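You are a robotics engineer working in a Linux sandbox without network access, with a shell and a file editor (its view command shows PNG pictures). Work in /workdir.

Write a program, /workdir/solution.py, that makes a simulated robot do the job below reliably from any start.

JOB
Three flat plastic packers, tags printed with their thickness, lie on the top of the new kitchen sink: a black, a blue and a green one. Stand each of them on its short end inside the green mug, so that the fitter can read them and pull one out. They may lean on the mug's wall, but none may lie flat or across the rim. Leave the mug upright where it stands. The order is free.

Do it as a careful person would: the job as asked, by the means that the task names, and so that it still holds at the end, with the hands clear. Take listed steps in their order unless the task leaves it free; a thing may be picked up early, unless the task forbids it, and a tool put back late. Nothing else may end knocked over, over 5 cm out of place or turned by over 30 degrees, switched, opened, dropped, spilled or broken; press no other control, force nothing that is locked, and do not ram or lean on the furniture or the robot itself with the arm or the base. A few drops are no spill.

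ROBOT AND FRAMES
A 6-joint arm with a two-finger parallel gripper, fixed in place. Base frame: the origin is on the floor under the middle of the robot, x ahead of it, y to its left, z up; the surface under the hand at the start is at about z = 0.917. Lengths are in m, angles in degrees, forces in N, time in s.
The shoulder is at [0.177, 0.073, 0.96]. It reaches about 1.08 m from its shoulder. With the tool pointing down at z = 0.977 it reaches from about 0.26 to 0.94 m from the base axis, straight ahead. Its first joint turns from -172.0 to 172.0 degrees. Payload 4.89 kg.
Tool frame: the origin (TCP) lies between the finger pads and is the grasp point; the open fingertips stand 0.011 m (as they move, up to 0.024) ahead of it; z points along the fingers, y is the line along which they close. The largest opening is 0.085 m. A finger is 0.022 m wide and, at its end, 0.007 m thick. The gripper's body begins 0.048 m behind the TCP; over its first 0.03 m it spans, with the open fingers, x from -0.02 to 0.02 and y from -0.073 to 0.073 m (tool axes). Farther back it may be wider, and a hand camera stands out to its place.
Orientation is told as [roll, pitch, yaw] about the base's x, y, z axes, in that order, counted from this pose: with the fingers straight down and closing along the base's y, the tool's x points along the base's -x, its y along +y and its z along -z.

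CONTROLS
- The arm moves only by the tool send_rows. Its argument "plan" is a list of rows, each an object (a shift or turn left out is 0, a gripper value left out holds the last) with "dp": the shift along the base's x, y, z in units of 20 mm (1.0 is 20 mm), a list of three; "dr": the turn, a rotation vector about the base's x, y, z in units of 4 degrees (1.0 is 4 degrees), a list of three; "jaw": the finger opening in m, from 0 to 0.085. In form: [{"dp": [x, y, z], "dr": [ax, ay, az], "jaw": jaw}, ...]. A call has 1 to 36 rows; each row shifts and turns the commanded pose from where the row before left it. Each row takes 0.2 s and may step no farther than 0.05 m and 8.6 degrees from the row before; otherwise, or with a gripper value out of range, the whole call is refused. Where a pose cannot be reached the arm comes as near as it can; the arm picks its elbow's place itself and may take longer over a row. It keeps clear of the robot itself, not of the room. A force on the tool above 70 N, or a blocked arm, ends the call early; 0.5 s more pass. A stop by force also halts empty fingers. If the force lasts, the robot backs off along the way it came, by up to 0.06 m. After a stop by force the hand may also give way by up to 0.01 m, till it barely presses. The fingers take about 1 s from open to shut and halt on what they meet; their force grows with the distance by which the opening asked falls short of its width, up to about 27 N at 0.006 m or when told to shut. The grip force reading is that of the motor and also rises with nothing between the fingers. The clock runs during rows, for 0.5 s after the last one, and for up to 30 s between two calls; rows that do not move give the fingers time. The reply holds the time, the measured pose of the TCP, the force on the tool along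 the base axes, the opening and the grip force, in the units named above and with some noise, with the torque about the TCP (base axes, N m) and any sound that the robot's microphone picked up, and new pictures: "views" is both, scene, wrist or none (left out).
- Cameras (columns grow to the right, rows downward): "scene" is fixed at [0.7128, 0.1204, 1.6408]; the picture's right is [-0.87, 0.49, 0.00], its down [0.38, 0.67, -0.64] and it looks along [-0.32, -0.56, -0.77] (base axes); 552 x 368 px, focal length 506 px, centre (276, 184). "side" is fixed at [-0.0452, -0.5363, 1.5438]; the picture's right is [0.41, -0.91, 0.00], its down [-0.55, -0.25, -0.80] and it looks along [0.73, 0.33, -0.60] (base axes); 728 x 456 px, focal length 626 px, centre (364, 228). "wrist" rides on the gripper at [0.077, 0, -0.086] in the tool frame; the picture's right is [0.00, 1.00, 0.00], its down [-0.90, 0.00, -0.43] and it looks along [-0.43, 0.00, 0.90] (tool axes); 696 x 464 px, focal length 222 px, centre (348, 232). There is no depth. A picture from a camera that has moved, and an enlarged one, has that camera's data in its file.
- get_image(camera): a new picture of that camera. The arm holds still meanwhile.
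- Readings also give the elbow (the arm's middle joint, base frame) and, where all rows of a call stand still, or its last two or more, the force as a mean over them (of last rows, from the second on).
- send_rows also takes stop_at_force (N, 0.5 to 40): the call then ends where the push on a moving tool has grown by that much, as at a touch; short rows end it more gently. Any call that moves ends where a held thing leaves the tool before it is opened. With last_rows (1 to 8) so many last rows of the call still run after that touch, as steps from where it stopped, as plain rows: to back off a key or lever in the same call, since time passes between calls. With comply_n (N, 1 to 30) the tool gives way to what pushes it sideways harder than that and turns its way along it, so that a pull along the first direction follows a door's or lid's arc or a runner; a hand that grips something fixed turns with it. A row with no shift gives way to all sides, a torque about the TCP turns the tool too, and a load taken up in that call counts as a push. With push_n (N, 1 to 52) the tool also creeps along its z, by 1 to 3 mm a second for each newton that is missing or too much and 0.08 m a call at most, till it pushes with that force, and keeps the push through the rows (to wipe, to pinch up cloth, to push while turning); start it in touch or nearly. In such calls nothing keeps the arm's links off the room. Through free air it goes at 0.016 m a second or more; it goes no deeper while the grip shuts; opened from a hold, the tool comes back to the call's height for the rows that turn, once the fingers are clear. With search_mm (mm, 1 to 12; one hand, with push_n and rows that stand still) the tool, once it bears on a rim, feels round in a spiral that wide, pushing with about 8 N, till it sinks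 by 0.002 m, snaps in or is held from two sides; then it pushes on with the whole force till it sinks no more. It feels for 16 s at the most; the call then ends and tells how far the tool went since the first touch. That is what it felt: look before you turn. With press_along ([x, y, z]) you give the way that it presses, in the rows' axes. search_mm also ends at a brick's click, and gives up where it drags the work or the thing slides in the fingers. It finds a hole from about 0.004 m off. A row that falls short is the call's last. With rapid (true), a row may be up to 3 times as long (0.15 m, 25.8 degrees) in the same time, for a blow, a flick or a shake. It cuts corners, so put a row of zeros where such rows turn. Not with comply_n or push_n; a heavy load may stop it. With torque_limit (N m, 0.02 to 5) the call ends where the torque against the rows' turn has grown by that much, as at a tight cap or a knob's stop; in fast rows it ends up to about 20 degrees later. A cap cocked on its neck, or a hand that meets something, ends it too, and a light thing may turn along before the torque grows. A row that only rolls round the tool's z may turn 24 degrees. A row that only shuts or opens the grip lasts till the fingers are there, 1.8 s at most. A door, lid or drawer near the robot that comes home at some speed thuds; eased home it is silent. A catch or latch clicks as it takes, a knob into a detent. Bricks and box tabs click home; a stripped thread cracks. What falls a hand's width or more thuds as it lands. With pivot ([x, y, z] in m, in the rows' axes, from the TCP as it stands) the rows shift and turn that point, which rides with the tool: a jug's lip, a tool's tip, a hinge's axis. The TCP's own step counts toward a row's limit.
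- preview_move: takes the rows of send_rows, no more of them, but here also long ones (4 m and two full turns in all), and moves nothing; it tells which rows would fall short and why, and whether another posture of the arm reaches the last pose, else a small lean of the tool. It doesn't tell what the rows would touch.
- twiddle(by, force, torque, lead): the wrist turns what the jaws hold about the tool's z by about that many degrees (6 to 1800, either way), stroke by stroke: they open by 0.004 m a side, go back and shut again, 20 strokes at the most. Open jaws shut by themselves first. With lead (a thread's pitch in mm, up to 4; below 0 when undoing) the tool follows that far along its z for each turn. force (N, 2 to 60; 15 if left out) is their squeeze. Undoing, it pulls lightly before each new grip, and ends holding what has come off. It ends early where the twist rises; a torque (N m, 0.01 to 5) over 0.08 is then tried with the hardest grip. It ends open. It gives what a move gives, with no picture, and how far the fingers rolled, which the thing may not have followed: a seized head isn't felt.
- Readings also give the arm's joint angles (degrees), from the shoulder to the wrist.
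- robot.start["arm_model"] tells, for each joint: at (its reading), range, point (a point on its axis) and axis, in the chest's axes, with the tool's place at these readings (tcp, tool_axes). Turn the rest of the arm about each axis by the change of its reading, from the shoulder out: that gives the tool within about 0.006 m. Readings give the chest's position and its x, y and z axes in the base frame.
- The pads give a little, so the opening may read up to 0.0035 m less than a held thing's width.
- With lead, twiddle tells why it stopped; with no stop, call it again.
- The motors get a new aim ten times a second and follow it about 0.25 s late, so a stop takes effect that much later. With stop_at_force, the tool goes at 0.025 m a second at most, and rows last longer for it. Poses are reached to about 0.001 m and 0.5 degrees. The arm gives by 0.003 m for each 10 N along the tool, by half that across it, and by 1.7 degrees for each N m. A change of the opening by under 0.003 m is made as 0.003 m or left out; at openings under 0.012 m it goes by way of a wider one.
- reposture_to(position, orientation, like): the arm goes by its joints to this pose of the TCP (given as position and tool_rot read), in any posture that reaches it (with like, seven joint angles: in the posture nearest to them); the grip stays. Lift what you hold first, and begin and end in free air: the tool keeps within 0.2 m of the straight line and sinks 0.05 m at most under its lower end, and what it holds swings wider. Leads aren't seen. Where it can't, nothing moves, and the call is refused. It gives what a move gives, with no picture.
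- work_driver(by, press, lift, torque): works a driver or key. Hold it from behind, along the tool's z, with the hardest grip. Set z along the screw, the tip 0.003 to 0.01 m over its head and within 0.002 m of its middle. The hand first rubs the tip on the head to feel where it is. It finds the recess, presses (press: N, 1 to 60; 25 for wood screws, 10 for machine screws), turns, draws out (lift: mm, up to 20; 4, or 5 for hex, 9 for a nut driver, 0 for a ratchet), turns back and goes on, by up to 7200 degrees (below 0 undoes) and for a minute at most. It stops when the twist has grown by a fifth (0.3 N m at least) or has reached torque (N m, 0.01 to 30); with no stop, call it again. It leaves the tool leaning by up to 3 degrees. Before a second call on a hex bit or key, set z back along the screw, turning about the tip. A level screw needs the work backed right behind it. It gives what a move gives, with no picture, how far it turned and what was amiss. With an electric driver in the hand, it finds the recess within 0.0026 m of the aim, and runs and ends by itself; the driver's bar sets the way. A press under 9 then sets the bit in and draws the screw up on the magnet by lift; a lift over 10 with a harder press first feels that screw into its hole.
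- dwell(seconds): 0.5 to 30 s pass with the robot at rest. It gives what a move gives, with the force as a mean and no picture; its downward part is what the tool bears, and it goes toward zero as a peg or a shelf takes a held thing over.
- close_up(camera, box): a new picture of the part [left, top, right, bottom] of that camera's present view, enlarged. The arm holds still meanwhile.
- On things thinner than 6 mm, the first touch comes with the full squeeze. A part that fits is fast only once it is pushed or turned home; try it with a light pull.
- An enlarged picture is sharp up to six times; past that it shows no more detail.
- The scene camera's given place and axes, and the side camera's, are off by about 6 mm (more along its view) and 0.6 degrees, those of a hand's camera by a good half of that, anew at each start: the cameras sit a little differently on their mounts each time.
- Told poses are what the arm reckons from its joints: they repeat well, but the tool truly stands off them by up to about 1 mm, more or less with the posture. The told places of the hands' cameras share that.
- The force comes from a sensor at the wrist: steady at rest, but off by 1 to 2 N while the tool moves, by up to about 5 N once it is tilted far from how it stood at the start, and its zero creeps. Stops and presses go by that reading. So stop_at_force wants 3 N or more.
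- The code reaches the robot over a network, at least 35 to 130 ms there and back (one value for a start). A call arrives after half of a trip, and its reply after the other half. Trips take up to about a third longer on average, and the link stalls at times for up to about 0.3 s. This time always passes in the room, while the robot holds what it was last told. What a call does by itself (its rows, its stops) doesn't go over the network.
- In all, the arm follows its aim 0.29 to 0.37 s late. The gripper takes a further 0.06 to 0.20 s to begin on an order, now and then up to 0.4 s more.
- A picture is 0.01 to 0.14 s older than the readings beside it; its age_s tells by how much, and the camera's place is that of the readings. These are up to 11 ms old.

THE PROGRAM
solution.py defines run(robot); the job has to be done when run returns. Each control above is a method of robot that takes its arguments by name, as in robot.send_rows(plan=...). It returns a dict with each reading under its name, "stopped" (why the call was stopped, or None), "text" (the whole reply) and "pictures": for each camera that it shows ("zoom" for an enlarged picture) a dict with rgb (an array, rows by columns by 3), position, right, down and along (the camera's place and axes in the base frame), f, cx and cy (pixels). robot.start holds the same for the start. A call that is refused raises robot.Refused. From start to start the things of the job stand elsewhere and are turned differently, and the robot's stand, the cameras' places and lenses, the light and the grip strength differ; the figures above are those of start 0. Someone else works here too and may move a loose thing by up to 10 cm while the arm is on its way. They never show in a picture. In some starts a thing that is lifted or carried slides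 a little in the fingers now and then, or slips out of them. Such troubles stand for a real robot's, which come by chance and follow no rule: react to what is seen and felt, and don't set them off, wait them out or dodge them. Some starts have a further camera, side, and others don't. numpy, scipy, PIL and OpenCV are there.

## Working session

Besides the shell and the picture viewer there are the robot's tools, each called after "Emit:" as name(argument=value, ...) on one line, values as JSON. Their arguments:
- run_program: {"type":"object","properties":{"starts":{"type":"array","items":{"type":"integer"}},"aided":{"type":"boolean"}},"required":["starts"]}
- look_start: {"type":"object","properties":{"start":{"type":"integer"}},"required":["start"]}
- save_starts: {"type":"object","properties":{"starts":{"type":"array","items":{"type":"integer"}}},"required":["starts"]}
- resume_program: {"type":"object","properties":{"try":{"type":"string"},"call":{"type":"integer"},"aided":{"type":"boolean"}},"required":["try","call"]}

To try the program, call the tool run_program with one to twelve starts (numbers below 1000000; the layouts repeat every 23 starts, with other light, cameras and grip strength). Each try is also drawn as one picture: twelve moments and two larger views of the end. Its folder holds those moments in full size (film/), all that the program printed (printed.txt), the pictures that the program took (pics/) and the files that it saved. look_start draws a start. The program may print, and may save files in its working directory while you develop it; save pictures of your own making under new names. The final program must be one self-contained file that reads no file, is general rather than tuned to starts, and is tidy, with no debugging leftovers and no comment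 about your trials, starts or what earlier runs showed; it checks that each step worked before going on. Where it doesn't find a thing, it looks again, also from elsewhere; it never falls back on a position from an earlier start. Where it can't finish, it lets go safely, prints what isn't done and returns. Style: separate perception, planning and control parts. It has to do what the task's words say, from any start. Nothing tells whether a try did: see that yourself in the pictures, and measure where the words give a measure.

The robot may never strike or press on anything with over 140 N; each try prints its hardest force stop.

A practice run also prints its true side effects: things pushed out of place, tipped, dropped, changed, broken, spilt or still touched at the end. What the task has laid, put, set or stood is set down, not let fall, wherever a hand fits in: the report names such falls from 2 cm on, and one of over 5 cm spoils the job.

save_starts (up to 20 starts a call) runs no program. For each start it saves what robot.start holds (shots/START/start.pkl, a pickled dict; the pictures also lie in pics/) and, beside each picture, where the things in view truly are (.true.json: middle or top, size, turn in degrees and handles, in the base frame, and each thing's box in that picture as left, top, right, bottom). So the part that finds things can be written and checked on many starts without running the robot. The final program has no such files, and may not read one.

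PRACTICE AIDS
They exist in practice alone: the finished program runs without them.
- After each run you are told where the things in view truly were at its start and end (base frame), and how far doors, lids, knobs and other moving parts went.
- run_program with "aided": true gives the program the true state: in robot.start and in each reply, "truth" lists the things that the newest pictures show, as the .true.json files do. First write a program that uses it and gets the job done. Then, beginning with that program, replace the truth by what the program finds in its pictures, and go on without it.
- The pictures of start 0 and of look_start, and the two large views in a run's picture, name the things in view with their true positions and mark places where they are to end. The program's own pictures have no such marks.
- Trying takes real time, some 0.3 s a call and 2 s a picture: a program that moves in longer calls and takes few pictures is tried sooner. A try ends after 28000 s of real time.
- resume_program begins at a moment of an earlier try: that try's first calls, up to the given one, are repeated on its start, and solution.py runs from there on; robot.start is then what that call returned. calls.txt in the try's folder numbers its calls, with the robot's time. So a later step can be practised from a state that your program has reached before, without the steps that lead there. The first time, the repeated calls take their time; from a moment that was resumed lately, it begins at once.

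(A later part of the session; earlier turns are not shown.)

View /workdir/dev/m.png

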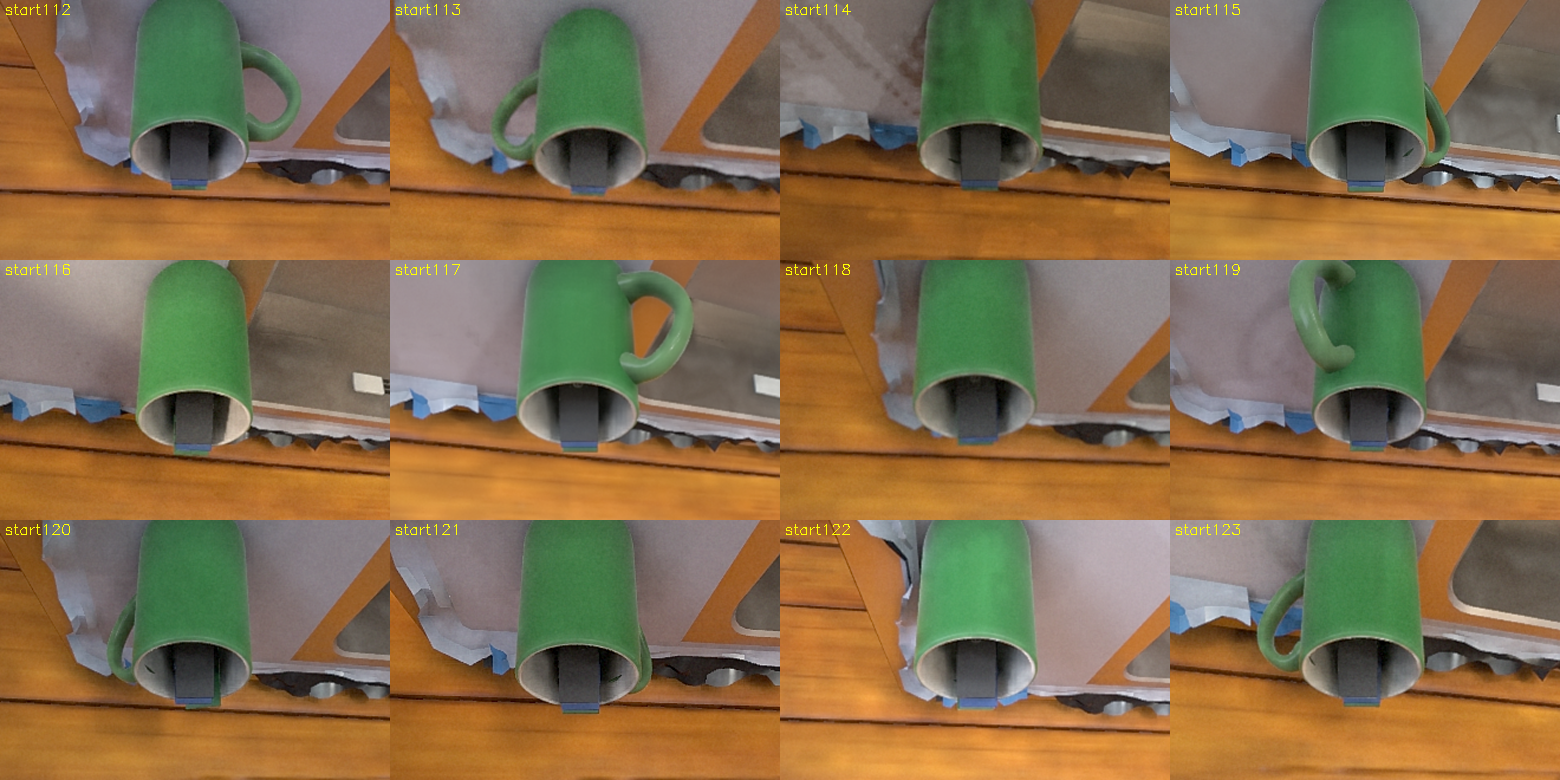

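```bash
cd /workdir && for s in 113 117; do echo == $s; ls runs/019_start$s; cat runs/019_start$s/printed.txt; done
```

```text
== 113
calls.txt
film
film.png
pics
printed.txt
solution.py
Setback (blue): a fingertip came down on something
All three packers stand in the mug.
== 117
calls.txt
film
film.png
pics
printed.txt
solution.py
Setback (green): there is no clear way for the arm
Setback (black): it slipped out of the fingers
All three packers stand in the mug.
```

```bash
cd /workdir && for s in 113 117; do echo == $s; cut -c1-200 runs/019_start$s/calls.txt | head -70; ls runs/019_start$s/pics | head -60; done
```

```text
== 113
1 6.6 s send_rows
2 6.7 s get_image
3 11.8 s send_rows
4 11.9 s get_image
5 18.9 s send_rows
6 18.9 s get_image
7 25.1 s send_rows
8 25.2 s get_image
9 27.1 s send_rows
10 29.4 s send_rows
11 29.4 s get_image
12 32.8 s send_rows
13 33.8 s dwell
14 34.9 s send_rows
15 36.9 s send_rows
16 37.9 s dwell
17 39.6 s send_rows
18 39.7 s get_image
19 45.2 s send_rows
20 45.3 s get_image
21 48.9 s send_rows
22 48.9 s get_image
23 50.3 s send_rows
24 56.4 s send_rows
25 59.5 s send_rows
26 60.6 s send_rows
27 61.6 s dwell
28 63.7 s send_rows
29 65.6 s send_rows
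30 65.7 s get_image
31 73.9 s send_rows
32 78.8 s send_rows
33 78.8 s get_image
34 80.1 s send_rows
35 82.4 s send_rows
36 82.5 s get_image
37 84.2 s send_rows
38 85.3 s dwell
39 86.4 s dwell
40 88.3 s send_rows
41 95.2 s send_rows
42 95.2 s get_image
43 96.5 s send_rows
44 98.8 s send_rows
45 98.8 s get_image
46 101.5 s send_rows
47 102.6 s dwell
48 103.7 s send_rows
49 105.6 s send_rows
50 106.7 s dwell
51 108.4 s send_rows
52 108.4 s get_image
53 112.8 s send_rows
54 112.8 s get_image
55 116.4 s send_rows
56 116.5 s get_image
57 117.8 s send_rows
58 123.9 s send_rows
59 127.1 s send_rows
60 128.2 s send_rows
61 129.2 s dwell
62 131.3 s send_rows
63 133.2 s send_rows
64 133.3 s get_image
65 141.3 s send_rows
66 143.7 s send_rows
67 143.7 s get_image
68 144.8 s send_rows
69 147.1 s send_rows
70 147.2 s get_image
000_scene.json
000_scene.png
000_side.json
000_side.png
000_wrist.json
000_wrist.png
003_wrist.json
003_wrist.png
006_wrist.json
006_wrist.png
009_wrist.json
009_wrist.png
012_wrist.json
012_wrist.png
015_wrist.json
015_wrist.png
024_wrist.json
024_wrist.png
027_wrist.json
027_wrist.png
029_wrist.json
029_wrist.png
040_wrist.json
040_wrist.png
044_wrist.json
044_wrist.png
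048_wrist.json
048_wrist.png
056_wrist.json
056_wrist.png
059_wrist.json
059_wrist.png
068_wrist.json
068_wrist.png
070_wrist.json
070_wrist.png
073_wrist.json
073_wrist.png
083_wrist.json
083_wrist.png
087_wrist.json
087_wrist.png
090_wrist.json
090_wrist.png
098_wrist.json
098_wrist.png
101_wrist.json
101_wrist.png
103_wrist.json
103_wrist.png
113_wrist.json
113_wrist.png
115_wrist.json
115_wrist.png
== 117
1 7.2 s send_rows
2 7.3 s get_image
3 12.3 s send_rows
4 12.4 s get_image
5 19.0 s send_rows
6 19.1 s get_image
7 22.2 s send_rows
8 22.3 s get_image
9 23.7 s send_rows
10 26.2 s send_rows
11 26.3 s get_image
12 28.8 s send_rows
13 29.9 s dwell
14 31.1 s send_rows
15 33.2 s send_rows
16 34.4 s dwell
17 36.3 s send_rows
18 36.4 s get_image
19 38.2 s dwell
20 40.3 s send_rows
21 46.6 s send_rows
22 47.9 s send_rows
23 49.9 s send_rows
24 53.7 s send_rows
25 53.9 s get_image
26 58.5 s send_rows
27 58.6 s get_image
28 66.9 s send_rows
29 68.1 s send_rows
30 68.2 s get_image
31 69.7 s send_rows
32 72.1 s send_rows
33 72.2 s get_image
34 74.7 s send_rows
35 75.9 s dwell
36 77.1 s send_rows
37 79.2 s send_rows
38 80.4 s dwell
39 82.2 s send_rows
40 82.3 s get_image
41 90.2 s send_rows
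42 90.3 s get_image
43 94.4 s send_rows
44 94.5 s get_image
45 96.0 s send_rows
46 102.2 s send_rows
47 105.4 s send_rows
48 106.6 s send_rows
49 107.7 s dwell
50 110.0 s send_rows
51 112.0 s send_rows
52 112.1 s get_image
53 119.9 s send_rows
54 120.0 s get_image
55 122.0 s send_rows
56 124.5 s send_rows
57 124.6 s get_image
58 127.9 s send_rows
59 129.0 s dwell
60 130.3 s send_rows
61 132.4 s send_rows
62 133.5 s dwell
63 135.4 s send_rows
64 135.5 s get_image
65 142.4 s send_rows
66 142.6 s get_image
67 146.5 s send_rows
68 146.7 s get_image
69 148.1 s send_rows
70 154.3 s send_rows
000_scene.json
000_scene.png
000_side.json
000_side.png
000_wrist.json
000_wrist.png
003_wrist.json
003_wrist.png
006_wrist.json
006_wrist.png
009_wrist.json
009_wrist.png
011_wrist.json
011_wrist.png
015_wrist.json
015_wrist.png
023_wrist.json
023_wrist.png
033_wrist.json
033_wrist.png
035_wrist.json
035_wrist.png
039_wrist.json
039_wrist.png
043_wrist.json
043_wrist.png
051_wrist.json
051_wrist.png
054_wrist.json
054_wrist.png
056_wrist.json
056_wrist.png
067_wrist.json
067_wrist.png
070_wrist.json
070_wrist.png
073_wrist.json
073_wrist.png
082_wrist.json
082_wrist.png
084_wrist.json
084_wrist.png
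087_wrist.json
087_wrist.png
097_wrist.json
097_wrist.png
099_wrist.json
099_wrist.png
103_wrist.json
103_wrist.png
115_wrist.json
115_wrist.png
117_wrist.json
117_wrist.png
121_wrist.json
121_wrist.png
124_wrist.json
124_wrist.png
132_wrist.json
132_wrist.png
```

```bash
cd /workdir && cat src/d_ctl.py src/e_job.py 2>/dev/null || ls src
```

```text
# =============================================================================
# Control
# =============================================================================

ROW_SHIFT, ROW_TURN, MAX_ROWS = 0.020, 4.0, 36
TOUCH_FORCE, DRAG_FORCE = 4.0, 6.0
GRIP = WIDTH - 0.008        # the opening to ask for a firm pinch


class Hand:
    """Moves the tool and keeps the latest readings."""

    def __init__(self, robot):
        self.robot, self.reply = robot, robot.start
        self.model = ArmModel(robot.start)

    @property
    def pose(self):
        return Pose.read(self.reply)

    @property
    def joints(self):
        return self.model.joints_of(self.reply)

    @property
    def opening(self):
        return self.reply["gripper_width"]

    @property
    def holding(self):
        return abs(self.opening - WIDTH) < 0.003 and self.reply["grasp_force"] > 8

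    def follow(self, path, opening=None, **options):
        """Go through the poses. Tells whether the last one was reached without a stop."""
        for first in range(0, len(path), MAX_ROWS - 1):
            leg = path[first:first + MAX_ROWS - 1]
            self.reply = self.robot.send_rows(plan=self.rows(leg, opening), **options)
            if self.reply["stopped"] or not self.is_at(leg[-1]):
                return False
        return True

    def rows(self, path, opening):
        position, axes = read_frame(self.reply)
        rows = []
        for pose in path + path[-1:]:
            shift = pose.position - position
            turn = Rotation.from_matrix(pose.axes @ axes.T).as_rotvec(degrees=True)
            parts = int(np.ceil(max(np.linalg.norm(shift) / 0.048, np.linalg.norm(turn) / 8.4, 1)))
            rows += [{"dp": (shift / parts / ROW_SHIFT).tolist(), "dr": (turn / parts / ROW_TURN).tolist()}
                     for _ in range(parts)]
            position, axes = pose.position, pose.axes
        if opening is not None:
            rows[0]["jaw"] = opening
        return rows[:MAX_ROWS]

    def is_at(self, pose):
        position, axes = read_frame(self.reply)
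        turn = Rotation.from_matrix(pose.axes @ axes.T).magnitude()
        return np.linalg.norm(pose.position - position) < 0.004 and turn < np.radians(2.5)

    def move(self, goal, step=0.015, **options):
        """A short straight move, by `step` in each row."""
        start = self.pose
        goal = replace(goal, azimuth=start.azimuth + wrap(goal.azimuth - start.azimuth))
        return self.follow(glide(start, goal, step=step, turn=400 * step), **options)

    def feel(self, goal, step):
        """A slow straight move that ends at a touch. Tells whether there was one."""
        self.move(goal, step, stop_at_force=TOUCH_FORCE)
        return bool(self.reply["stopped"])

    def set_jaws(self, opening):
        self.reply = self.robot.send_rows(plan=[{"jaw": opening}])

    def rest(self):
        self.reply = self.robot.dwell(seconds=0.5)

    def picture(self, camera):
        return self.robot.get_image(camera=camera)["pictures"][camera]


# =============================================================================
# The job
# =============================================================================

ORDER = ("green", "blue", "black")
MAX_STEPS = 28
PATIENCE = 4            # setbacks with one packer before the others get their turn
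MAX_SKEW = 10.0
OVERVIEW = dict(tilt=-20, height=0.19, ahead=-0.10)
SIDE_VIEW = dict(tilt=10, height=0.14, ahead=0.03)
MUG_VIEW = dict(tilt=-50, height=0.19, ahead=-0.07)


class Setback(Exception):
    """A step did not work; the message tells how."""


class Job:
    def __init__(self, robot):
        self.robot = robot
        self.hand = Hand(robot)
        self.scene = Scene(robot.start)
        self.placed = []
        self.packer = None      # the one being worked on, as it last lay
        self.hold = None
        self.facing = None      # the side of the mug from which it is filled
        self.failed = []        # packers as they lay, with the hand's azimuth at a failed pick
        self.pick_azimuth = None
        self.setbacks = Counter()
        self.views = []         # from the wrist, in this step

    @property
    def wanted(self):
        """The names of the things that should be on the worktop."""
        busy = self.placed + ([self.hold.colour] if self.hold else [])
        return [MUG] + [colour for colour in ORDER if colour not in busy]

    @property
    def missing(self):
        return [name for name in self.wanted if name not in self.scene.sightings]

    @property
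    def planner(self):
        scene = self.scene
        spots = [thing.centre for thing in scene.things.values()] + [scene.middle]
        return Planner(self.hand.model, Room(scene.worktop, level_distance(spots).max() + 0.06, scene.mug))

    @property
    def state(self):
        return self.hand.pose, self.hand.joints

    def take(self, route, opening=None):
        if route is None:
            raise Setback("there is no clear way for the arm")
        if not self.hand.follow(route.path, opening):
            raise Setback(self.hand.reply["stopped"] or "the arm fell short")

    # --- Looking ------------------------------------------------------------

    def look(self, names=None):
        """Update the things from a new wrist picture. Gives the names of those that it shows."""
        scene, mug = self.scene, self.scene.mug
        self.views.append(scene.view(self.hand.picture("wrist"), self.hand.opening))
        shown = scene.observe(self.views[-1], names or self.wanted)
        if scene.calibrated and mug is not None and (scene.mug is None or scene.mug.differs(mug, 0.015)):
            raise Setback("the mug is not where it was")
        return shown

    def look_from(self, target, sides, stance, names=None):
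        route = self.planner.look(*self.state, target, sides, **stance)
        if route is None:
            return []
        self.take(route, FULL_OPENING)
        return self.look(names)

    def overview(self, names=None):
        """Look along the worktop, with the mug showing between the fingers."""
        scene, side = self.scene, 0.0
        if scene.mug is not None:
            side = np.clip(wrap(azimuth_of(scene.mug.centre - scene.middle) - azimuth_of(scene.middle)),
                           -45, 45)
        return self.look_from(scene.middle, [side, 0], OVERVIEW, names)

    def survey(self):
        """Find the things, and the wrist camera's mount from three views of them."""
        scene, pictures = self.scene, self.robot.start["pictures"]
        for camera in ("scene", "side"):
            if camera in pictures:
                scene.things.update(scene.glance(pictures[camera], set(self.wanted) - set(scene.things)))
        scene.centre_on_packers()
        self.overview()
        self.look_around()
        scene.centre_on_packers()
        for side in sorted((-1, 1), key=lambda side: abs(wrap(
                azimuth_of(scene.middle) + 180 + 75 * side - self.hand.pose.azimuth))):
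            self.look_from(scene.middle, [75 * side, 55 * side], SIDE_VIEW)
        if not scene.calibrate():
            raise Setback("the things were not seen well enough")

    def look_around(self):
        """Look from several sides, and wherever the scene camera hints, until nothing is missing."""
        scene = self.scene
        for side in (60, -60, 120, -120):
            if self.missing:
                for name, thing in scene.glance(self.hand.picture("scene"), self.missing).items():
                    if name in self.missing:
                        self.look_from(thing.centre, [side, 0, -side],
                                       MUG_VIEW if name == MUG else SIDE_VIEW)
            if self.missing:
                self.look_from(scene.middle, [side], dict(SIDE_VIEW, height=0.18))

    def look_closer(self):
        """Look from above at packers that were seen only once: a standing one can seem to lie flat."""
        for packer, side in product(self.scene.packers(), (70, -70)):
            if not self.scene.seen_twice(packer.colour):
                self.look_from(packer.centre, [side], SIDE_VIEW)

    def look_into_mug(self, sides):
        """Count the missing packers that show in the mug as placed."""
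        for side in sides:
            if self.missing and MUG in self.look_from(self.scene.mug.centre, [side], MUG_VIEW):
                self.placed += [colour for colour in self.missing
                                if shows_in_mug(self.views[-1], self.scene.mug, colour)]

    def account_for_missing(self):
        """Find what is missing. A packer may have fallen into the mug, or lie under another."""
        if self.missing:
            self.overview()
        if MUG in self.missing:
            self.look_around()
        if MUG in self.missing:
            raise Setback("the mug can't be found")
        self.look_closer()
        self.look_into_mug([0])
        if not self.scene.packers():
            self.look_around()
            self.look_closer()

    # --- Picking ------------------------------------------------------------

    def plan_grasp(self, packer):
        ends = [toward for toward in (packer.azimuth, packer.azimuth + 180)
                if not any(not packer.differs(tried, 0.008, 8) and abs(wrap(toward - end)) < 90
                           for tried, end in self.failed)]
        grasp = self.planner.grasp(*self.state, packer, self.scene.packers(but=packer.colour),
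                                   self.scene.middle, ends)
        return grasp if grasp is not None and grasp.room > 0.001 else None

    def choose(self):
        """The packer to take next and how; without a grasp it has to be slid aside first."""
        latest = self.packer and self.packer.colour
        packers = sorted((packer for packer in self.scene.packers() if not self.scene.covered(packer)),
                         key=lambda packer: (packer.colour != latest, ORDER.index(packer.colour)))
        rounds = {packer.colour: self.setbacks[packer.colour] // PATIENCE for packer in packers}
        packers = [packer for packer in packers if rounds[packer.colour] == min(rounds.values())]
        for packer in packers:
            grasp = self.plan_grasp(packer)
            if grasp is not None:
                return packer, grasp
        return packers[0], None

    def look_again(self, shift):
        """Make sure that the packer still lies within `shift` of its place. Gives how far it has gone."""
        before = self.packer
        if before.colour not in self.look():
            self.scene.forget(before.colour)
        self.packer = self.scene.things.get(before.colour, before)
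        if self.packer is before or self.packer.differs(before, shift, 3.0):
            raise Setback("it is not where it was")
        return self.packer.centre - before.centre

    def pick(self, grasp):
        """Feel for the worktop astride the packer, pinch the packer and lift it."""
        hand, scene = self.hand, self.scene
        self.take(grasp.route, APPROACH_OPENING)
        pose = grasp.pose.shifted(self.look_again(0.004))
        self.pick_azimuth = pose.azimuth
        hand.move(pose.shifted((HOVER - 0.010) * UP))
        if not hand.feel(pose.shifted(0.005 * UP), 0.003):
            self.look_again(0.003)
            hand.feel(pose.shifted(-0.006 * UP), 0.001)
        hand.rest()
        height = hand.pose.to_base(fingertip_edge(APPROACH_OPENING))[2] - scene.worktop
        if height > 0.002:
            self.failed.append((self.packer, pose.azimuth))
            raise Setback("a fingertip came down on something")

        hand.move(pose.shifted((max(height, -0.002) + FINGERTIP_CLEARANCE) * UP))
        hand.set_jaws(GRIP)
        hand.rest()
        if not hand.holding:
            hand.set_jaws(APPROACH_OPENING)
            self.failed.append((self.packer, pose.azimuth))
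            raise Setback("the fingers did not get hold of it")
        self.hold = expected_hold(self.packer, hand.pose)
        scene.forget(self.packer.colour)
        hand.move(hand.pose.shifted(CARRY * UP), 0.008)
        self.check_hold()

    def slide_aside(self):
        """Press on a packer that can't be pinched where it lies, and slide it into the open."""
        hand, scene, packer = self.hand, self.scene, self.packer
        drag = self.planner.drag(*self.state, packer, scene.packers(but=packer.colour), scene.middle)
        self.take(drag and drag.route, APPROACH_OPENING)
        self.look()
        if packer.colour in self.missing or scene.things[packer.colour].differs(packer, 0.008, 10.0):
            raise Setback("it is not where it was")
        hand.set_jaws(STROKE_OPENING)
        if hand.feel(drag.poses[0].shifted(-0.004 * UP), 0.002):
            rise = hand.pose.position[2] - drag.poses[0].position[2]
            hand.follow([pose.shifted(rise * UP) for pose in drag.poses[:1] * 4 + drag.poses],
                        push_n=DRAG_FORCE, press_along=(-UP).tolist())
        hand.move(hand.pose.shifted(HOVER * UP), 0.008)
        scene.forget(packer.colour)

    def topple(self):
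        """Push over a fallen packer that stands on an edge or an end. Tells whether there was one."""
        hand, scene = self.hand, self.scene
        for colour in self.wanted[1:]:
            if scene.seen_twice(colour) or self.setbacks[colour] >= 2 * PATIENCE:
                continue
            upright = scene.find_upright(self.views, colour)
            stroke = upright and self.planner.topple(*self.state, upright, scene.middle)
            if stroke is not None:
                self.setbacks[colour] += 1
                scene.forget(colour)
                self.take(stroke.route, STROKE_OPENING)
                if not hand.feel(stroke.poses[0], 0.004):
                    hand.follow(stroke.poses, stop_at_force=TOUCH_FORCE)
                hand.move(hand.pose.shifted(HOVER * UP), 0.008)
                return True
        return False

    # --- Placing ------------------------------------------------------------

    def check_hold(self, with_mug=False):
        """Make sure that the packer is still held, and measure how. Tells whether the mug was seen."""
        hand, scene = self.hand, self.scene
        if not hand.holding:
            raise Setback("it slipped out of the fingers")
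        picture = hand.picture("wrist")
        self.hold = measure_hold(scene.hand_view(picture, hand.opening), self.hold) or self.hold
        if abs(self.hold.skew) > MAX_SKEW:
            raise Setback("it sits askew in the fingers")
        if not with_mug:
            return False
        view = scene.view(picture, hand.opening).without(hand.pose.to_base(hull_of(self.hold, 0.003)))
        mug = scene.mug
        seen = bool(scene.observe(view, [MUG]))
        scene.things.setdefault(MUG, mug)
        return seen

    def carry(self):
        """Bring the packer over the mug, hanging plumb, with both of them freshly measured."""
        hand, scene = self.hand, self.scene
        facing = azimuth_of(scene.mug.centre) + 180 if self.facing is None else self.facing
        self.take(self.planner.carry(*self.state, self.hold, scene.middle, facing))
        self.check_hold(with_mug=True)
        for _ in range(4):
            self.take(self.planner.bring(*self.state, self.hold, facing))
            if not self.check_hold(with_mug=True):
                raise Setback("the mug is not where it was")
            goal = entry_pose(self.hold, scene.mug, hand.pose.azimuth)
            if np.linalg.norm(goal.position - hand.pose.position) < 0.012:
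                return
        raise Setback("it does not stay over the mug")

    def lower(self, slot):
        """Lower the packer into a slot until it touches. Gives the height of its foot over the floor."""
        hand, mug, azimuth = self.hand, self.scene.mug, self.hand.pose.azimuth
        top = MUG_HEIGHT - MUG_FLOOR + ENTRY
        hand.move(insertion(self.hold, mug, azimuth, slot, [top])[0])
        for heights in (np.arange(top, 0.007, -0.004), np.arange(0.007, -0.008, -0.001)):
            path = insertion(self.hold, mug, azimuth, slot, heights)
            if not hand.follow(path, stop_at_force=TOUCH_FORCE):
                break
        return hand.pose.to_base(self.hold.foot)[2] - mug.centre[2] - MUG_FLOOR

    def stand(self):
        """Set the packer on the mug's floor, let it go and see that it stays."""
        hand, scene = self.hand, self.scene
        usual = SLOTS[len(self.placed)]
        for slot in (usual, Slot(usual.foot - 0.008, usual.lean), Slot(-0.018, 4), Slot(0.018, 2)):
            height = self.lower(slot)
            if height < 0.012 or not hand.holding:
                break
            back = np.arange(height, MUG_HEIGHT - MUG_FLOOR + ENTRY + 0.008, 0.008)
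            hand.follow(insertion(self.hold, scene.mug, hand.pose.azimuth, slot, back))
            self.check_hold(with_mug=True)
        else:
            raise Setback("it does not go down into the mug")

        hold, azimuth = self.hold, hand.pose.azimuth
        hand.set_jaws(RELEASE_OPENING)
        self.hold, self.facing = None, azimuth
        hand.rest()
        hand.move(hand.pose.shifted(-0.035 * hand.pose.axes[:, 2] + 0.01 * UP), 0.008)
        hand.move(entry_pose(hold, scene.mug, azimuth).shifted(0.02 * heading(azimuth) - 0.01 * UP),
                  opening=FULL_OPENING)
        if not (self.look([MUG]) and shows_in_mug(self.views[-1], scene.mug, hold.colour)):
            raise Setback("it does not show in the mug")
        self.placed.append(hold.colour)

    def put_down(self):
        """Lay the held packer back on the worktop; it is to be taken in another way next time."""
        hand = self.hand
        self.failed.append((self.packer, self.pick_azimuth))
        route = self.planner.put_down(*self.state, self.hold, [self.packer.centre, self.scene.middle])
        if route is not None:
            hand.follow(route.path)
        hand.feel(hand.pose.shifted(-0.15 * UP), 0.003)
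        hand.set_jaws(APPROACH_OPENING)
        self.hold = None
        hand.move(hand.pose.shifted(HOVER * UP), 0.008)

    # --- The whole ----------------------------------------------------------

    def recover(self):
        """Get the hand empty and off the worktop after a setback."""
        hand = self.hand
        hand.rest()
        if self.hold is not None and hand.holding:
            self.put_down()
        self.hold = None
        short = self.scene.worktop + HOVER - hand.pose.to_base(fingertip_edge(hand.opening))[2]
        if short > 0.003:
            hand.move(hand.pose.shifted(short * UP), 0.008)

    def worktop_is_clear(self):
        """Draw back and look whether any packer still lies about."""
        self.look_into_mug([45, -45])
        self.overview([MUG, *ORDER])
        self.placed = [colour for colour in self.placed if colour not in self.scene.things]
        return not self.scene.packers()

    def step(self):
        """Do the next piece of work. Tells whether there was none left."""
        self.views = []
        if not self.scene.calibrated:
            self.survey()
        self.account_for_missing()
        if self.topple():
            return False
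        if not self.scene.packers():
            return self.worktop_is_clear()
        self.packer, grasp = self.choose()
        if grasp is None:
            self.slide_aside()
        else:
            self.pick(grasp)
            self.carry()
            self.stand()
        return False

    def do(self):
        for _ in range(MAX_STEPS):
            try:
                if self.step():
                    return
            except (Setback, self.robot.Refused, ValueError) as setback:
                subject = self.packer.colour if self.packer else "survey"
                print(f"Setback ({subject}): {setback}")
                self.setbacks[subject] += 1
                self.recover()


def run(robot):
    job = Job(robot)
    job.do()
    left = [colour for colour in ORDER if colour not in job.placed]
    print(f"Not seen standing in the mug: {', '.join(left)}" if left
          else "All three packers stand in the mug.")
```

```bash
cd /workdir && cat src/c_plan.py
```

```text
# =============================================================================
# Planning
# =============================================================================

GRASP_TILT = 35.0       # of the hand at the pick; the packer then lies 55 degrees off the fingers
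GRASP_VARIANTS = ([(GRASP_TILT, skew) for skew in (0, 4, -4, 7, -7)]      # tilt and skew
                  + [(GRASP_TILT - 10, 0), (GRASP_TILT + 10, 0)])
APPROACH_OPENING = 0.038
RELEASE_OPENING = 0.034
STROKE_OPENING = 0.012
HOVER = 0.035           # of the fingertips over the worktop before a pick
FINGERTIP_CLEARANCE = 0.0014    # the fingertips advance as they shut
CARRY = 0.025           # of a carried packer over the worktop
ENTRY = 0.020           # of a packer's foot over the mug's rim
LEAST_GAP = 0.003
JOINT_MARGIN = 1.5

# Balls (x, y, z, radius) in the tool frame that cover fingers, gripper, camera and wrist.
HAND_BALLS = np.array(
    [[0, side * y, z, radius] for side in (-1, 1) for y, z, radius in
     [(0.025, 0.010, 0.013), (0.032, -0.015, 0.018), (0.045, -0.045, 0.024)]]
    + [[0, 0, -0.075, 0.040], [0, 0, -0.115, 0.045], [0, 0, -0.165, 0.048],
       [-0.050, 0, -0.105, 0.030], [0.085, 0, -0.100, 0.030]])
FINGER_BALLS, CAMERA_BALLS = [0, 3], [10]
WRIST_BEHIND_TCP, LINK_RADIUS = 0.242, 0.065


class ArmModel:
    """Forward and inverse kinematics from the joint axes that the robot tells."""

    def __init__(self, start):
        model = start["arm_model"]
        chest, origin = np.array(start["chest axes"]).T, np.array(start["chest position"])
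        self.limits = np.array(model["range"], float)
        self.moving = self.limits[:, 1] > self.limits[:, 0]
        self.limits = self.limits[self.moving]
        self.rest = np.array(model["at"], float)[self.moving]
        self.points = np.array(model["point"])[self.moving] @ chest.T + origin
        self.axes = unit(np.array(model["axis"])[self.moving] @ chest.T)
        self.cross = np.array([np.cross(np.eye(3), axis) for axis in self.axes])
        self.tcp, self.tool = read_frame(start)

    def joints_of(self, reply):
        return np.array(reply["joint angles"], float)[self.moving]

    def forward(self, joints):
        """The tool's position and axes, and each joint's point and axis."""
        turn, shift, points, axes = np.eye(3), np.zeros(3), [], []
        for point, axis, cross, angle in zip(self.points, self.axes, self.cross,
                                             np.radians(joints - self.rest)):
            points.append(turn @ point + shift)
            axes.append(turn @ axis)
            turn = turn @ (np.eye(3) + np.sin(angle) * cross + (1 - np.cos(angle)) * cross @ cross)
            shift = points[-1] - turn @ point
        return turn @ self.tcp + shift, turn @ self.tool, np.array(points), np.array(axes)

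    def inverse(self, pose, joints):
        """Joints near the given ones that reach the pose within their limits, or None."""
        wanted = pose.axes
        for _ in range(12):
            position, tool, points, axes = self.forward(joints)
            error = np.append(pose.position - position, np.cross(tool.T, wanted.T).sum(0) / 2)
            if np.abs(error).max() < 5e-4:
                inside = np.minimum(joints - self.limits[:, 0], self.limits[:, 1] - joints)
                regular = 20 < joints[2] and 25 < joints[4] < 155
                return joints if regular and inside.min() > JOINT_MARGIN else None
            jacobian = np.vstack([np.cross(axes, position - points).T, axes.T])
            step = np.degrees(np.linalg.lstsq(jacobian, error, rcond=None)[0])
            joints = joints + step / max(1.0, np.abs(step).max() / 20)
        return None

    def balls(self, joints):
        """Centres and radii of balls that cover the hand and the arm beyond the elbow."""
        position, tool, points, _ = self.forward(joints)
        chain = [points[2], points[3], points[4], position - WRIST_BEHIND_TCP * tool[:, 2]]
        links = np.vstack([np.linspace(a, b, count + 1)[1:]
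                           for a, b, count in zip(chain, chain[1:], (6, 2, 2))])
        return (np.vstack([position + HAND_BALLS[:, :3] @ tool.T, links]),
                np.append(HAND_BALLS[:, 3], np.full(len(links), LINK_RADIUS)))


def corner_distance(a, b):
    """Signed distance from the region where both a and b are negative."""
    return np.hypot(np.maximum(a, 0), np.maximum(b, 0)) + np.minimum(np.maximum(a, b), 0)


@dataclass
class Room:
    """What the arm has to keep clear of. The wall stands somewhere beyond `depth`."""
    worktop: float
    depth: float
    mug: Mug = None

    def gap_to_mug(self, centres, radii):
        if self.mug is None:
            return np.inf
        above = centres[:, 2] - self.worktop - MUG_HEIGHT
        body = corner_distance(level_distance(centres, self.mug.centre) - MUG_OUTER,
                               above - (LENGTH + MUG_FLOOR - MUG_HEIGHT))
        local = centres - self.mug.centre
        out, aside = (local @ heading(self.mug.handle + turn).T for turn in (0, 90))
        beyond = np.hypot(out - BOW_OUT, local[:, 2:] - BOW_UP) - BOW_RADIUS
        handle = np.hypot(np.maximum(beyond, 0), aside).min(1) - BOW_TUBE
        return (np.minimum(body, handle) - radii).min()

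    def gap_to_furniture(self, centres, radii):
        out = level_distance(centres)
        cabinet = corner_distance(CABINET_RANGE - out, self.worktop + HEADROOM - centres[:, 2])
        worktop = centres[:, 2] - self.worktop
        worktop[FINGER_BALLS] = np.inf
        return (np.minimum(np.minimum(cabinet, worktop), self.depth - out) - radii).min()


def glide(start, goal, pivot=np.zeros(3), step=0.025, turn=6.5):
    """Evenly spaced poses after `start` up to `goal`; the tool point `pivot` goes straight."""
    first, last = start.to_base(pivot), goal.to_base(pivot)
    swing = np.array([goal.azimuth - start.azimuth, goal.tilt - start.tilt])
    count = int(np.ceil(max(np.linalg.norm(last - first) / step, np.linalg.norm(swing) / turn, 1)))
    return [Pose.placing(pivot, first + (last - first) * part,
                         start.azimuth + swing[0] * part, start.tilt + swing[1] * part)
            for part in np.arange(1, count + 1) / count]


def through(start, *stops):
    path = []
    for stop in stops:
        leg = glide(path[-1] if path else start, stop)
        if not path or len(leg) > 1 or np.linalg.norm(stop.position - path[-1].position) > 1e-4:
            path += leg
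    return path


def windings(azimuth, near):
    """The two unwrapped values of an azimuth that lie nearest to another."""
    short = wrap(azimuth - near)
    return near + short, near + short - np.copysign(360.0, short)


@dataclass
class Route:
    path: list
    joints: np.ndarray      # at the end
    gap: float              # least clearance on the way

    @property
    def cost(self):
        return len(self.path) / 40 + 40 * max(0.0, 0.025 - self.gap)


@dataclass
class Grasp:
    pose: Pose              # with the open fingertips on the worktop
    route: Route            # to the hover above it
    room: float             # beside the fingertips
    cost: float


@dataclass
class Stroke:
    route: Route            # to the hover above the first pose
    poses: list             # of the shut fingers, along a level line


@dataclass
class Slot:
    """Where a packer's back stands in the mug, on the line from its axis to the far wall."""
    foot: float
    lean: float


SLOTS = [Slot(0.012, 7), Slot(0.000, 10), Slot(-0.012, 14)]


class Planner:
    def __init__(self, model, room):
        self.model, self.room = model, room

    def check(self, path, joints, hold=None, into_mug=False):
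        """The path as a route, or None if it is out of reach or comes too near something."""
        gaps = [self.gap(joints, hold, into_mug)]
        for pose in path:
            joints = self.model.inverse(pose, joints)
            if joints is None:
                return None
            gaps.append(self.gap(joints, hold, into_mug))
            if gaps[-1] < min(LEAST_GAP, gaps[-2] - 0.001):
                return None
        leaving = int(np.argmax(np.diff(gaps + [-1.0]) < 0))
        return Route(path, joints, min(gaps[leaving:])) if gaps[-1] > LEAST_GAP else None

    def gap(self, joints, hold, into_mug):
        centres, radii = self.model.balls(joints)
        gap = self.room.gap_to_furniture(centres, radii)
        if into_mug:
            centres, radii = centres[CAMERA_BALLS], radii[CAMERA_BALLS]
        elif hold is not None:
            position, tool = self.model.forward(joints)[:2]
            centres = np.vstack([centres, position + rim_of(hold) @ tool.T])
            radii = np.append(radii, np.zeros(len(centres) - len(radii)))
        return min(gap, self.room.gap_to_mug(centres, radii))

    def best(self, paths, joints, hold=None):
        """The cheapest of the paths that can be taken; they are tried until one is ample."""
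        routes = []
        for path in paths:
            route = self.check(path, joints, hold)
            if route is not None:
                routes.append(route)
                if route.gap > (0.012 if hold is None else 0.006):
                    break
        return min(routes, key=lambda route: route.cost, default=None)

    def travel(self, start, joints, goal):
        """A route for the empty hand: straight, else over the mug, else by way of the robot."""
        if self.room.gap_to_mug(goal.to_base(HAND_BALLS[:, :3]), HAND_BALLS[:, 3]) < LEAST_GAP:
            return None
        heights = [self.room.worktop + 0.07, self.room.worktop + 0.145]
        if self.room.mug is None:
            heights.reverse()

        def moved(pose, height, reach=np.inf):
            scale = min(1.0, reach / level_distance(pose.position))
            return replace(pose, position=at_height(pose.position * scale, height))

        def paths(end):
            z0, z1 = start.position[2], end.position[2]
            if min(z0, z1) >= heights[0] or (abs(end.azimuth - start.azimuth) < 15 and
                                             level_distance(start.position, end.position) < 0.03):
                yield through(start, end)
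            for height in heights:
                yield through(start, moved(start, max(z0, height)), moved(end, max(z1, height)), end)
            for reach in (0.55, 0.45):
                for height in heights:
                    h0, h1 = max(z0, height), max(z1, height)
                    yield through(start, moved(start, h0), moved(start, h0, reach),
                                  moved(end, h1, reach), moved(end, h1), end)

        for azimuth in windings(goal.azimuth, start.azimuth):
            end = replace(goal, azimuth=azimuth)
            if self.wrist_allows(start, joints, end):
                route = self.best(paths(end), joints)
                if route is not None:
                    return route
        return None

    def wrist_allows(self, start, joints, end):
        """A quick test that the last joint does not clearly run out of turn."""
        sweep = wrap(azimuth_of(end.position) - azimuth_of(start.position))
        return abs(joints[-1] + sweep - (end.azimuth - start.azimuth)) < 215

    def look(self, start, joints, target, sides, tilt, height, ahead=0.03):
        """A route to a view of `target` from the first of the camera sides that works.

        Sides count from the robot's side. The tool stays `ahead` short of the target.
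        """
        for side in sides:
            azimuth = azimuth_of(target) + 180 + side
            for back in (0.0, 0.04, 0.08, 0.12, 0.18):
                spot = target - ahead * heading(azimuth) - back * heading(azimuth_of(target))
                goal = Pose(at_height(spot, self.room.worktop + height), azimuth, tilt)
                route = self.travel(start, joints, goal)
                if route is not None:
                    return route
        return None

    def grasp(self, start, joints, packer, others, middle, ends):
        """The best way to pinch the packer with its free end toward one of `ends`, or None."""
        found = []
        for toward in ends:
            for tilt, skew in GRASP_VARIANTS:
                pose = grasp_pose(packer, toward, tilt, skew)
                route = self.travel(start, joints, pose.shifted(HOVER * UP))
                if route is None:
                    continue
                pose = replace(pose, azimuth=route.path[-1].azimuth)
                descent = self.check(glide(route.path[-1], pose, step=0.012), route.joints)
                if descent is None:
                    continue
                room = finger_room(pose, others)
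                cost = route.cost + descent.cost + abs(skew) / 5 + abs(tilt - GRASP_TILT) / 8
                cost += 600 * max(0.0, 0.006 - room) + 10 * level_distance(pose.position, middle)
                found.append(Grasp(pose, route, room, cost))
                break
        return min(found, key=lambda grasp: grasp.cost, default=None)

    def stroke(self, start, joints, lines, azimuth, turn=0.0):
        """A stroke of the fingertips along the first of the lines that allows one, or None.

        The hand is square to `azimuth` at first, and turns by `turn` on the way.
        """
        sides = sorted(azimuth + np.arange(0, 360, 90), key=lambda side: abs(wrap(side - start.azimuth)))
        for tilt, line, side in product((0.0, 30.0, -30.0), lines, sides):
            tip = fingertip_edge(STROKE_OPENING) * [np.sign(tilt), 0, 1]
            first = Pose.placing(tip, line[0], side, tilt)
            last = Pose.placing(tip, line[1], side + turn, tilt)
            route = self.travel(start, joints, first.shifted(HOVER * UP))
            if route is not None:
                poses = [first] + glide(first, last, tip, step=0.005, turn=3.0)
                if self.check(poses, route.joints) is not None:
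                    return Stroke(route, poses)
        return None

    def drag(self, start, joints, packer, others, middle):
        """A stroke that slides the packer under the fingertips to a more open place."""
        goal = open_place(packer, others, self.room.mug, middle)
        inward = np.sign((middle - packer.centre) @ packer.axes[:, 0])
        lines = [[place.centre + place.axes @ [inward * along, 0.0, THICKNESS[packer.colour]]
                  for place in (packer, goal)] for along in (0.0, 0.02, 0.035, -0.03)]
        return self.stroke(start, joints, lines, packer.azimuth, goal.azimuth - packer.azimuth)

    def topple(self, start, joints, upright, middle):
        """A stroke that pushes the packer over, toward `middle` if it can."""
        spot = upright.base + 0.7 * upright.height * upright.rising
        way = heading(upright.azimuth + 90)
        way *= np.copysign(1.0, way @ (middle - spot))
        lines = [[spot - 0.03 * side * way, spot + 0.01 * side * way] for side in (1, -1)]
        return self.stroke(start, joints, lines, upright.azimuth)

    def carry(self, start, joints, hold, middle, facing):
        """A route that keeps the packer low, hangs it foot down over `middle`, and leads on to the mug."""
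        mug, top = self.room.mug, self.room.worktop
        away = unit(at_height(middle - mug.centre, 0))
        nearest = max(level_distance(middle, mug.centre), 0.14)

        def low(pose):
            return pose.shifted(max(0.0, top + CARRY - pose.to_base(rim_of(hold))[:, 2].min()) * UP)

        def paths(azimuth):
            for back in (0.0, 0.04, 0.08):
                spot = at_height(mug.centre + (nearest + back) * away, top + CARRY)
                begun = start.azimuth + np.clip(azimuth - start.azimuth, -35, 35)
                over = Pose.placing(hold.centre, spot, begun, min(start.tilt, 0.0))
                turned = Pose.placing(hold.centre, spot, azimuth, over.tilt)
                hung = Pose.placing(hold.centre, spot, azimuth, -hold.angle)
                for rise in (0.0, 0.04, 0.09):
                    path = [start]
                    for stop in (start, over, turned):
                        path += glide(path[-1], low(stop).shifted(rise * UP), hold.centre)
                    path += glide(path[-1], low(hung), hold.centre)
                    yield [low(pose) for pose in path[1:]]

        for side in (0, -20, 20, -40, 40):
            for azimuth in windings(facing + side, start.azimuth):
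                if self.wrist_allows(start, joints, Pose(mug.centre, azimuth, 0.0)):
                    route = self.best(paths(azimuth), joints, hold)
                    if route is not None and self.bring(route.path[-1], route.joints, hold, facing):
                        return route
        return None

    def bring(self, start, joints, hold, facing):
        """A route for the hanging packer to a place just over the mug from where it can be lowered."""
        mug = self.room.mug
        for side in (0, -12, 12, -25, 25, -40, 40):
            azimuth = windings(facing + side, start.azimuth)[0]
            goal = entry_pose(hold, mug, azimuth)
            foot = at_height(start.to_base(hold.foot), goal.to_base(hold.foot)[2])
            risen = Pose.placing(hold.foot, foot, start.azimuth, goal.tilt)
            route = self.best([through(start, risen, goal)], joints, hold)
            lowering = insertion(hold, mug, azimuth, SLOTS[0], np.linspace(0.1, 0.0, 5))
            if route is not None and self.check(lowering, route.joints, into_mug=True):
                return route
        return None

    def put_down(self, start, joints, hold, places):
        """A route that brings the packer over one of the places, as nearly flat as the hand allows."""
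        def path(place, side):
            spot = at_height(place, self.room.worktop + CARRY + LENGTH / 2)
            back = Pose.placing(hold.centre, spot, start.azimuth, start.tilt)
            level = back.shifted(max(0.0, start.position[2] - back.position[2]) * UP)
            flat = Pose.placing(hold.centre, spot, start.azimuth + side, min(90 - hold.angle, 45.0))
            return through(start, level, back) + glide(back, flat, hold.centre)

        return self.best((path(*choice) for choice in product(places, (0, 45, -45, 90, -90))),
                         joints, hold)


def expected_hold(packer, pose):
    """The hold that a pinch at this pose gives."""
    return Hold(packer.colour, (packer.centre - pose.position) @ pose.axes, 90 - pose.tilt,
                wrap(packer.azimuth - pose.azimuth, 180))


def grasp_pose(packer, toward, tilt, skew=0.0):
    """The open fingertips astride one end of a packer whose free end lies `toward`."""
    spot = packer.centre - (LENGTH / 2 - GRASP_INSET) * heading(toward)
    return Pose.placing(fingertip_edge(APPROACH_OPENING), spot, toward + skew, tilt)


def finger_room(pose, others):
    """Least distance between other packers and the spots where the fingertips come down."""
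    edge = pose.to_base(fingertip_edge(APPROACH_OPENING))
    spots = np.array([edge + along * heading(pose.azimuth) + side * across * heading(pose.azimuth + 90)
                      for along in (-0.004, 0.008) for side in (-1, 1)
                      for across in (WIDTH / 2, APPROACH_OPENING / 2 + FINGER_THICKNESS)])
    return min((other.gap_to(spots).min() for other in others), default=1.0)


def open_place(packer, others, mug, middle):
    """A place near the packer's that is toward `middle`, clear of other things, and crosswise."""
    def cost(place):
        points = rim_of(place)
        gap = min([other.gap_to(points).min() for other in others]
                  + [level_distance(points, mug.centre).min() - 2 * MUG_OUTER])
        radial = abs(wrap(place.azimuth - azimuth_of(place.centre), 180))
        return (level_distance(points, middle).max() + 3 * max(0.0, 0.015 - gap)
                + 0.002 * max(0.0, 20 - radial) + 0.0003 * abs(place.azimuth - packer.azimuth))

    inward = azimuth_of(middle - packer.centre)
    return min((packer.changed(*reach * heading(inward + aside)[:2], turn)
                for reach in (0.025, 0.04, 0.06) for aside in (-60, -30, 0, 30, 60)
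                for turn in (-25, 0, 25)), key=cost)


def entry_pose(hold, mug, azimuth):
    """The packer hanging plumb over the mug's axis."""
    return Pose.placing(hold.foot, mug.centre + (MUG_HEIGHT + ENTRY) * UP, azimuth, -hold.angle)


def insertion(hold, mug, azimuth, slot, heights):
    """Poses with the packer's foot at the given heights over the mug's floor, on its way to a slot."""
    depth = MUG_HEIGHT - MUG_FLOOR
    poses = []
    for height in heights:
        beyond = slot.foot + np.clip(height, 0, depth) * np.tan(np.radians(slot.lean))
        lean = slot.lean * np.clip((depth + ENTRY - height) / 0.05, 0, 1)
        spot = mug.centre + (MUG_FLOOR + height) * UP - beyond * heading(azimuth)
        poses.append(Pose.placing(hold.foot, spot, azimuth, lean - hold.angle))
    return poses
```

```bash
cd /workdir && python3 - <<'E'
import cv2, numpy as np
def m(run, names, out):
    ims=[cv2.imread(f'runs/{run}/pics/{n}_wrist.png') for n in names]
    for im,n in zip(ims,names): cv2.putText(im,run+' '+n,(5,20),0,0.6,(0,255,255),2)
    return np.hstack(ims)
a=m('019_start113',['048','056'],0); b=m('019_start117',['015','023'],0)
cv2.imwrite('dev/m2.png',np.vstack([a,b]))
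E
ls dev
```

```text
aided_job.py
build.sh
common.py
dev.sh
drop.py
ed.py
ends.py
false.pkl
inmug.pkl
lib0.py
logs.py
m.png
m2.png
m_scene0.png
m_scene1.png
m_side0.png
m_side1.png
m_wrist0.png
m_wrist1.png
mk.sh
mont.py
mounts.pkl
pl.py
r.png
resume.py
spy.py
src_007
src_009
sum.py
t2.py
t_cal.py
t_col.py
t_false.py
t_in.py
t_mug.py
t_near.py
t_plan.py
t_scene.py
t_see.py
t_shots.py
t_track.py
t_u.py
t_w.py
t_w2.py
t_x.py
t_y.py
t_z.py
trouble.py
v.py
z.png
```

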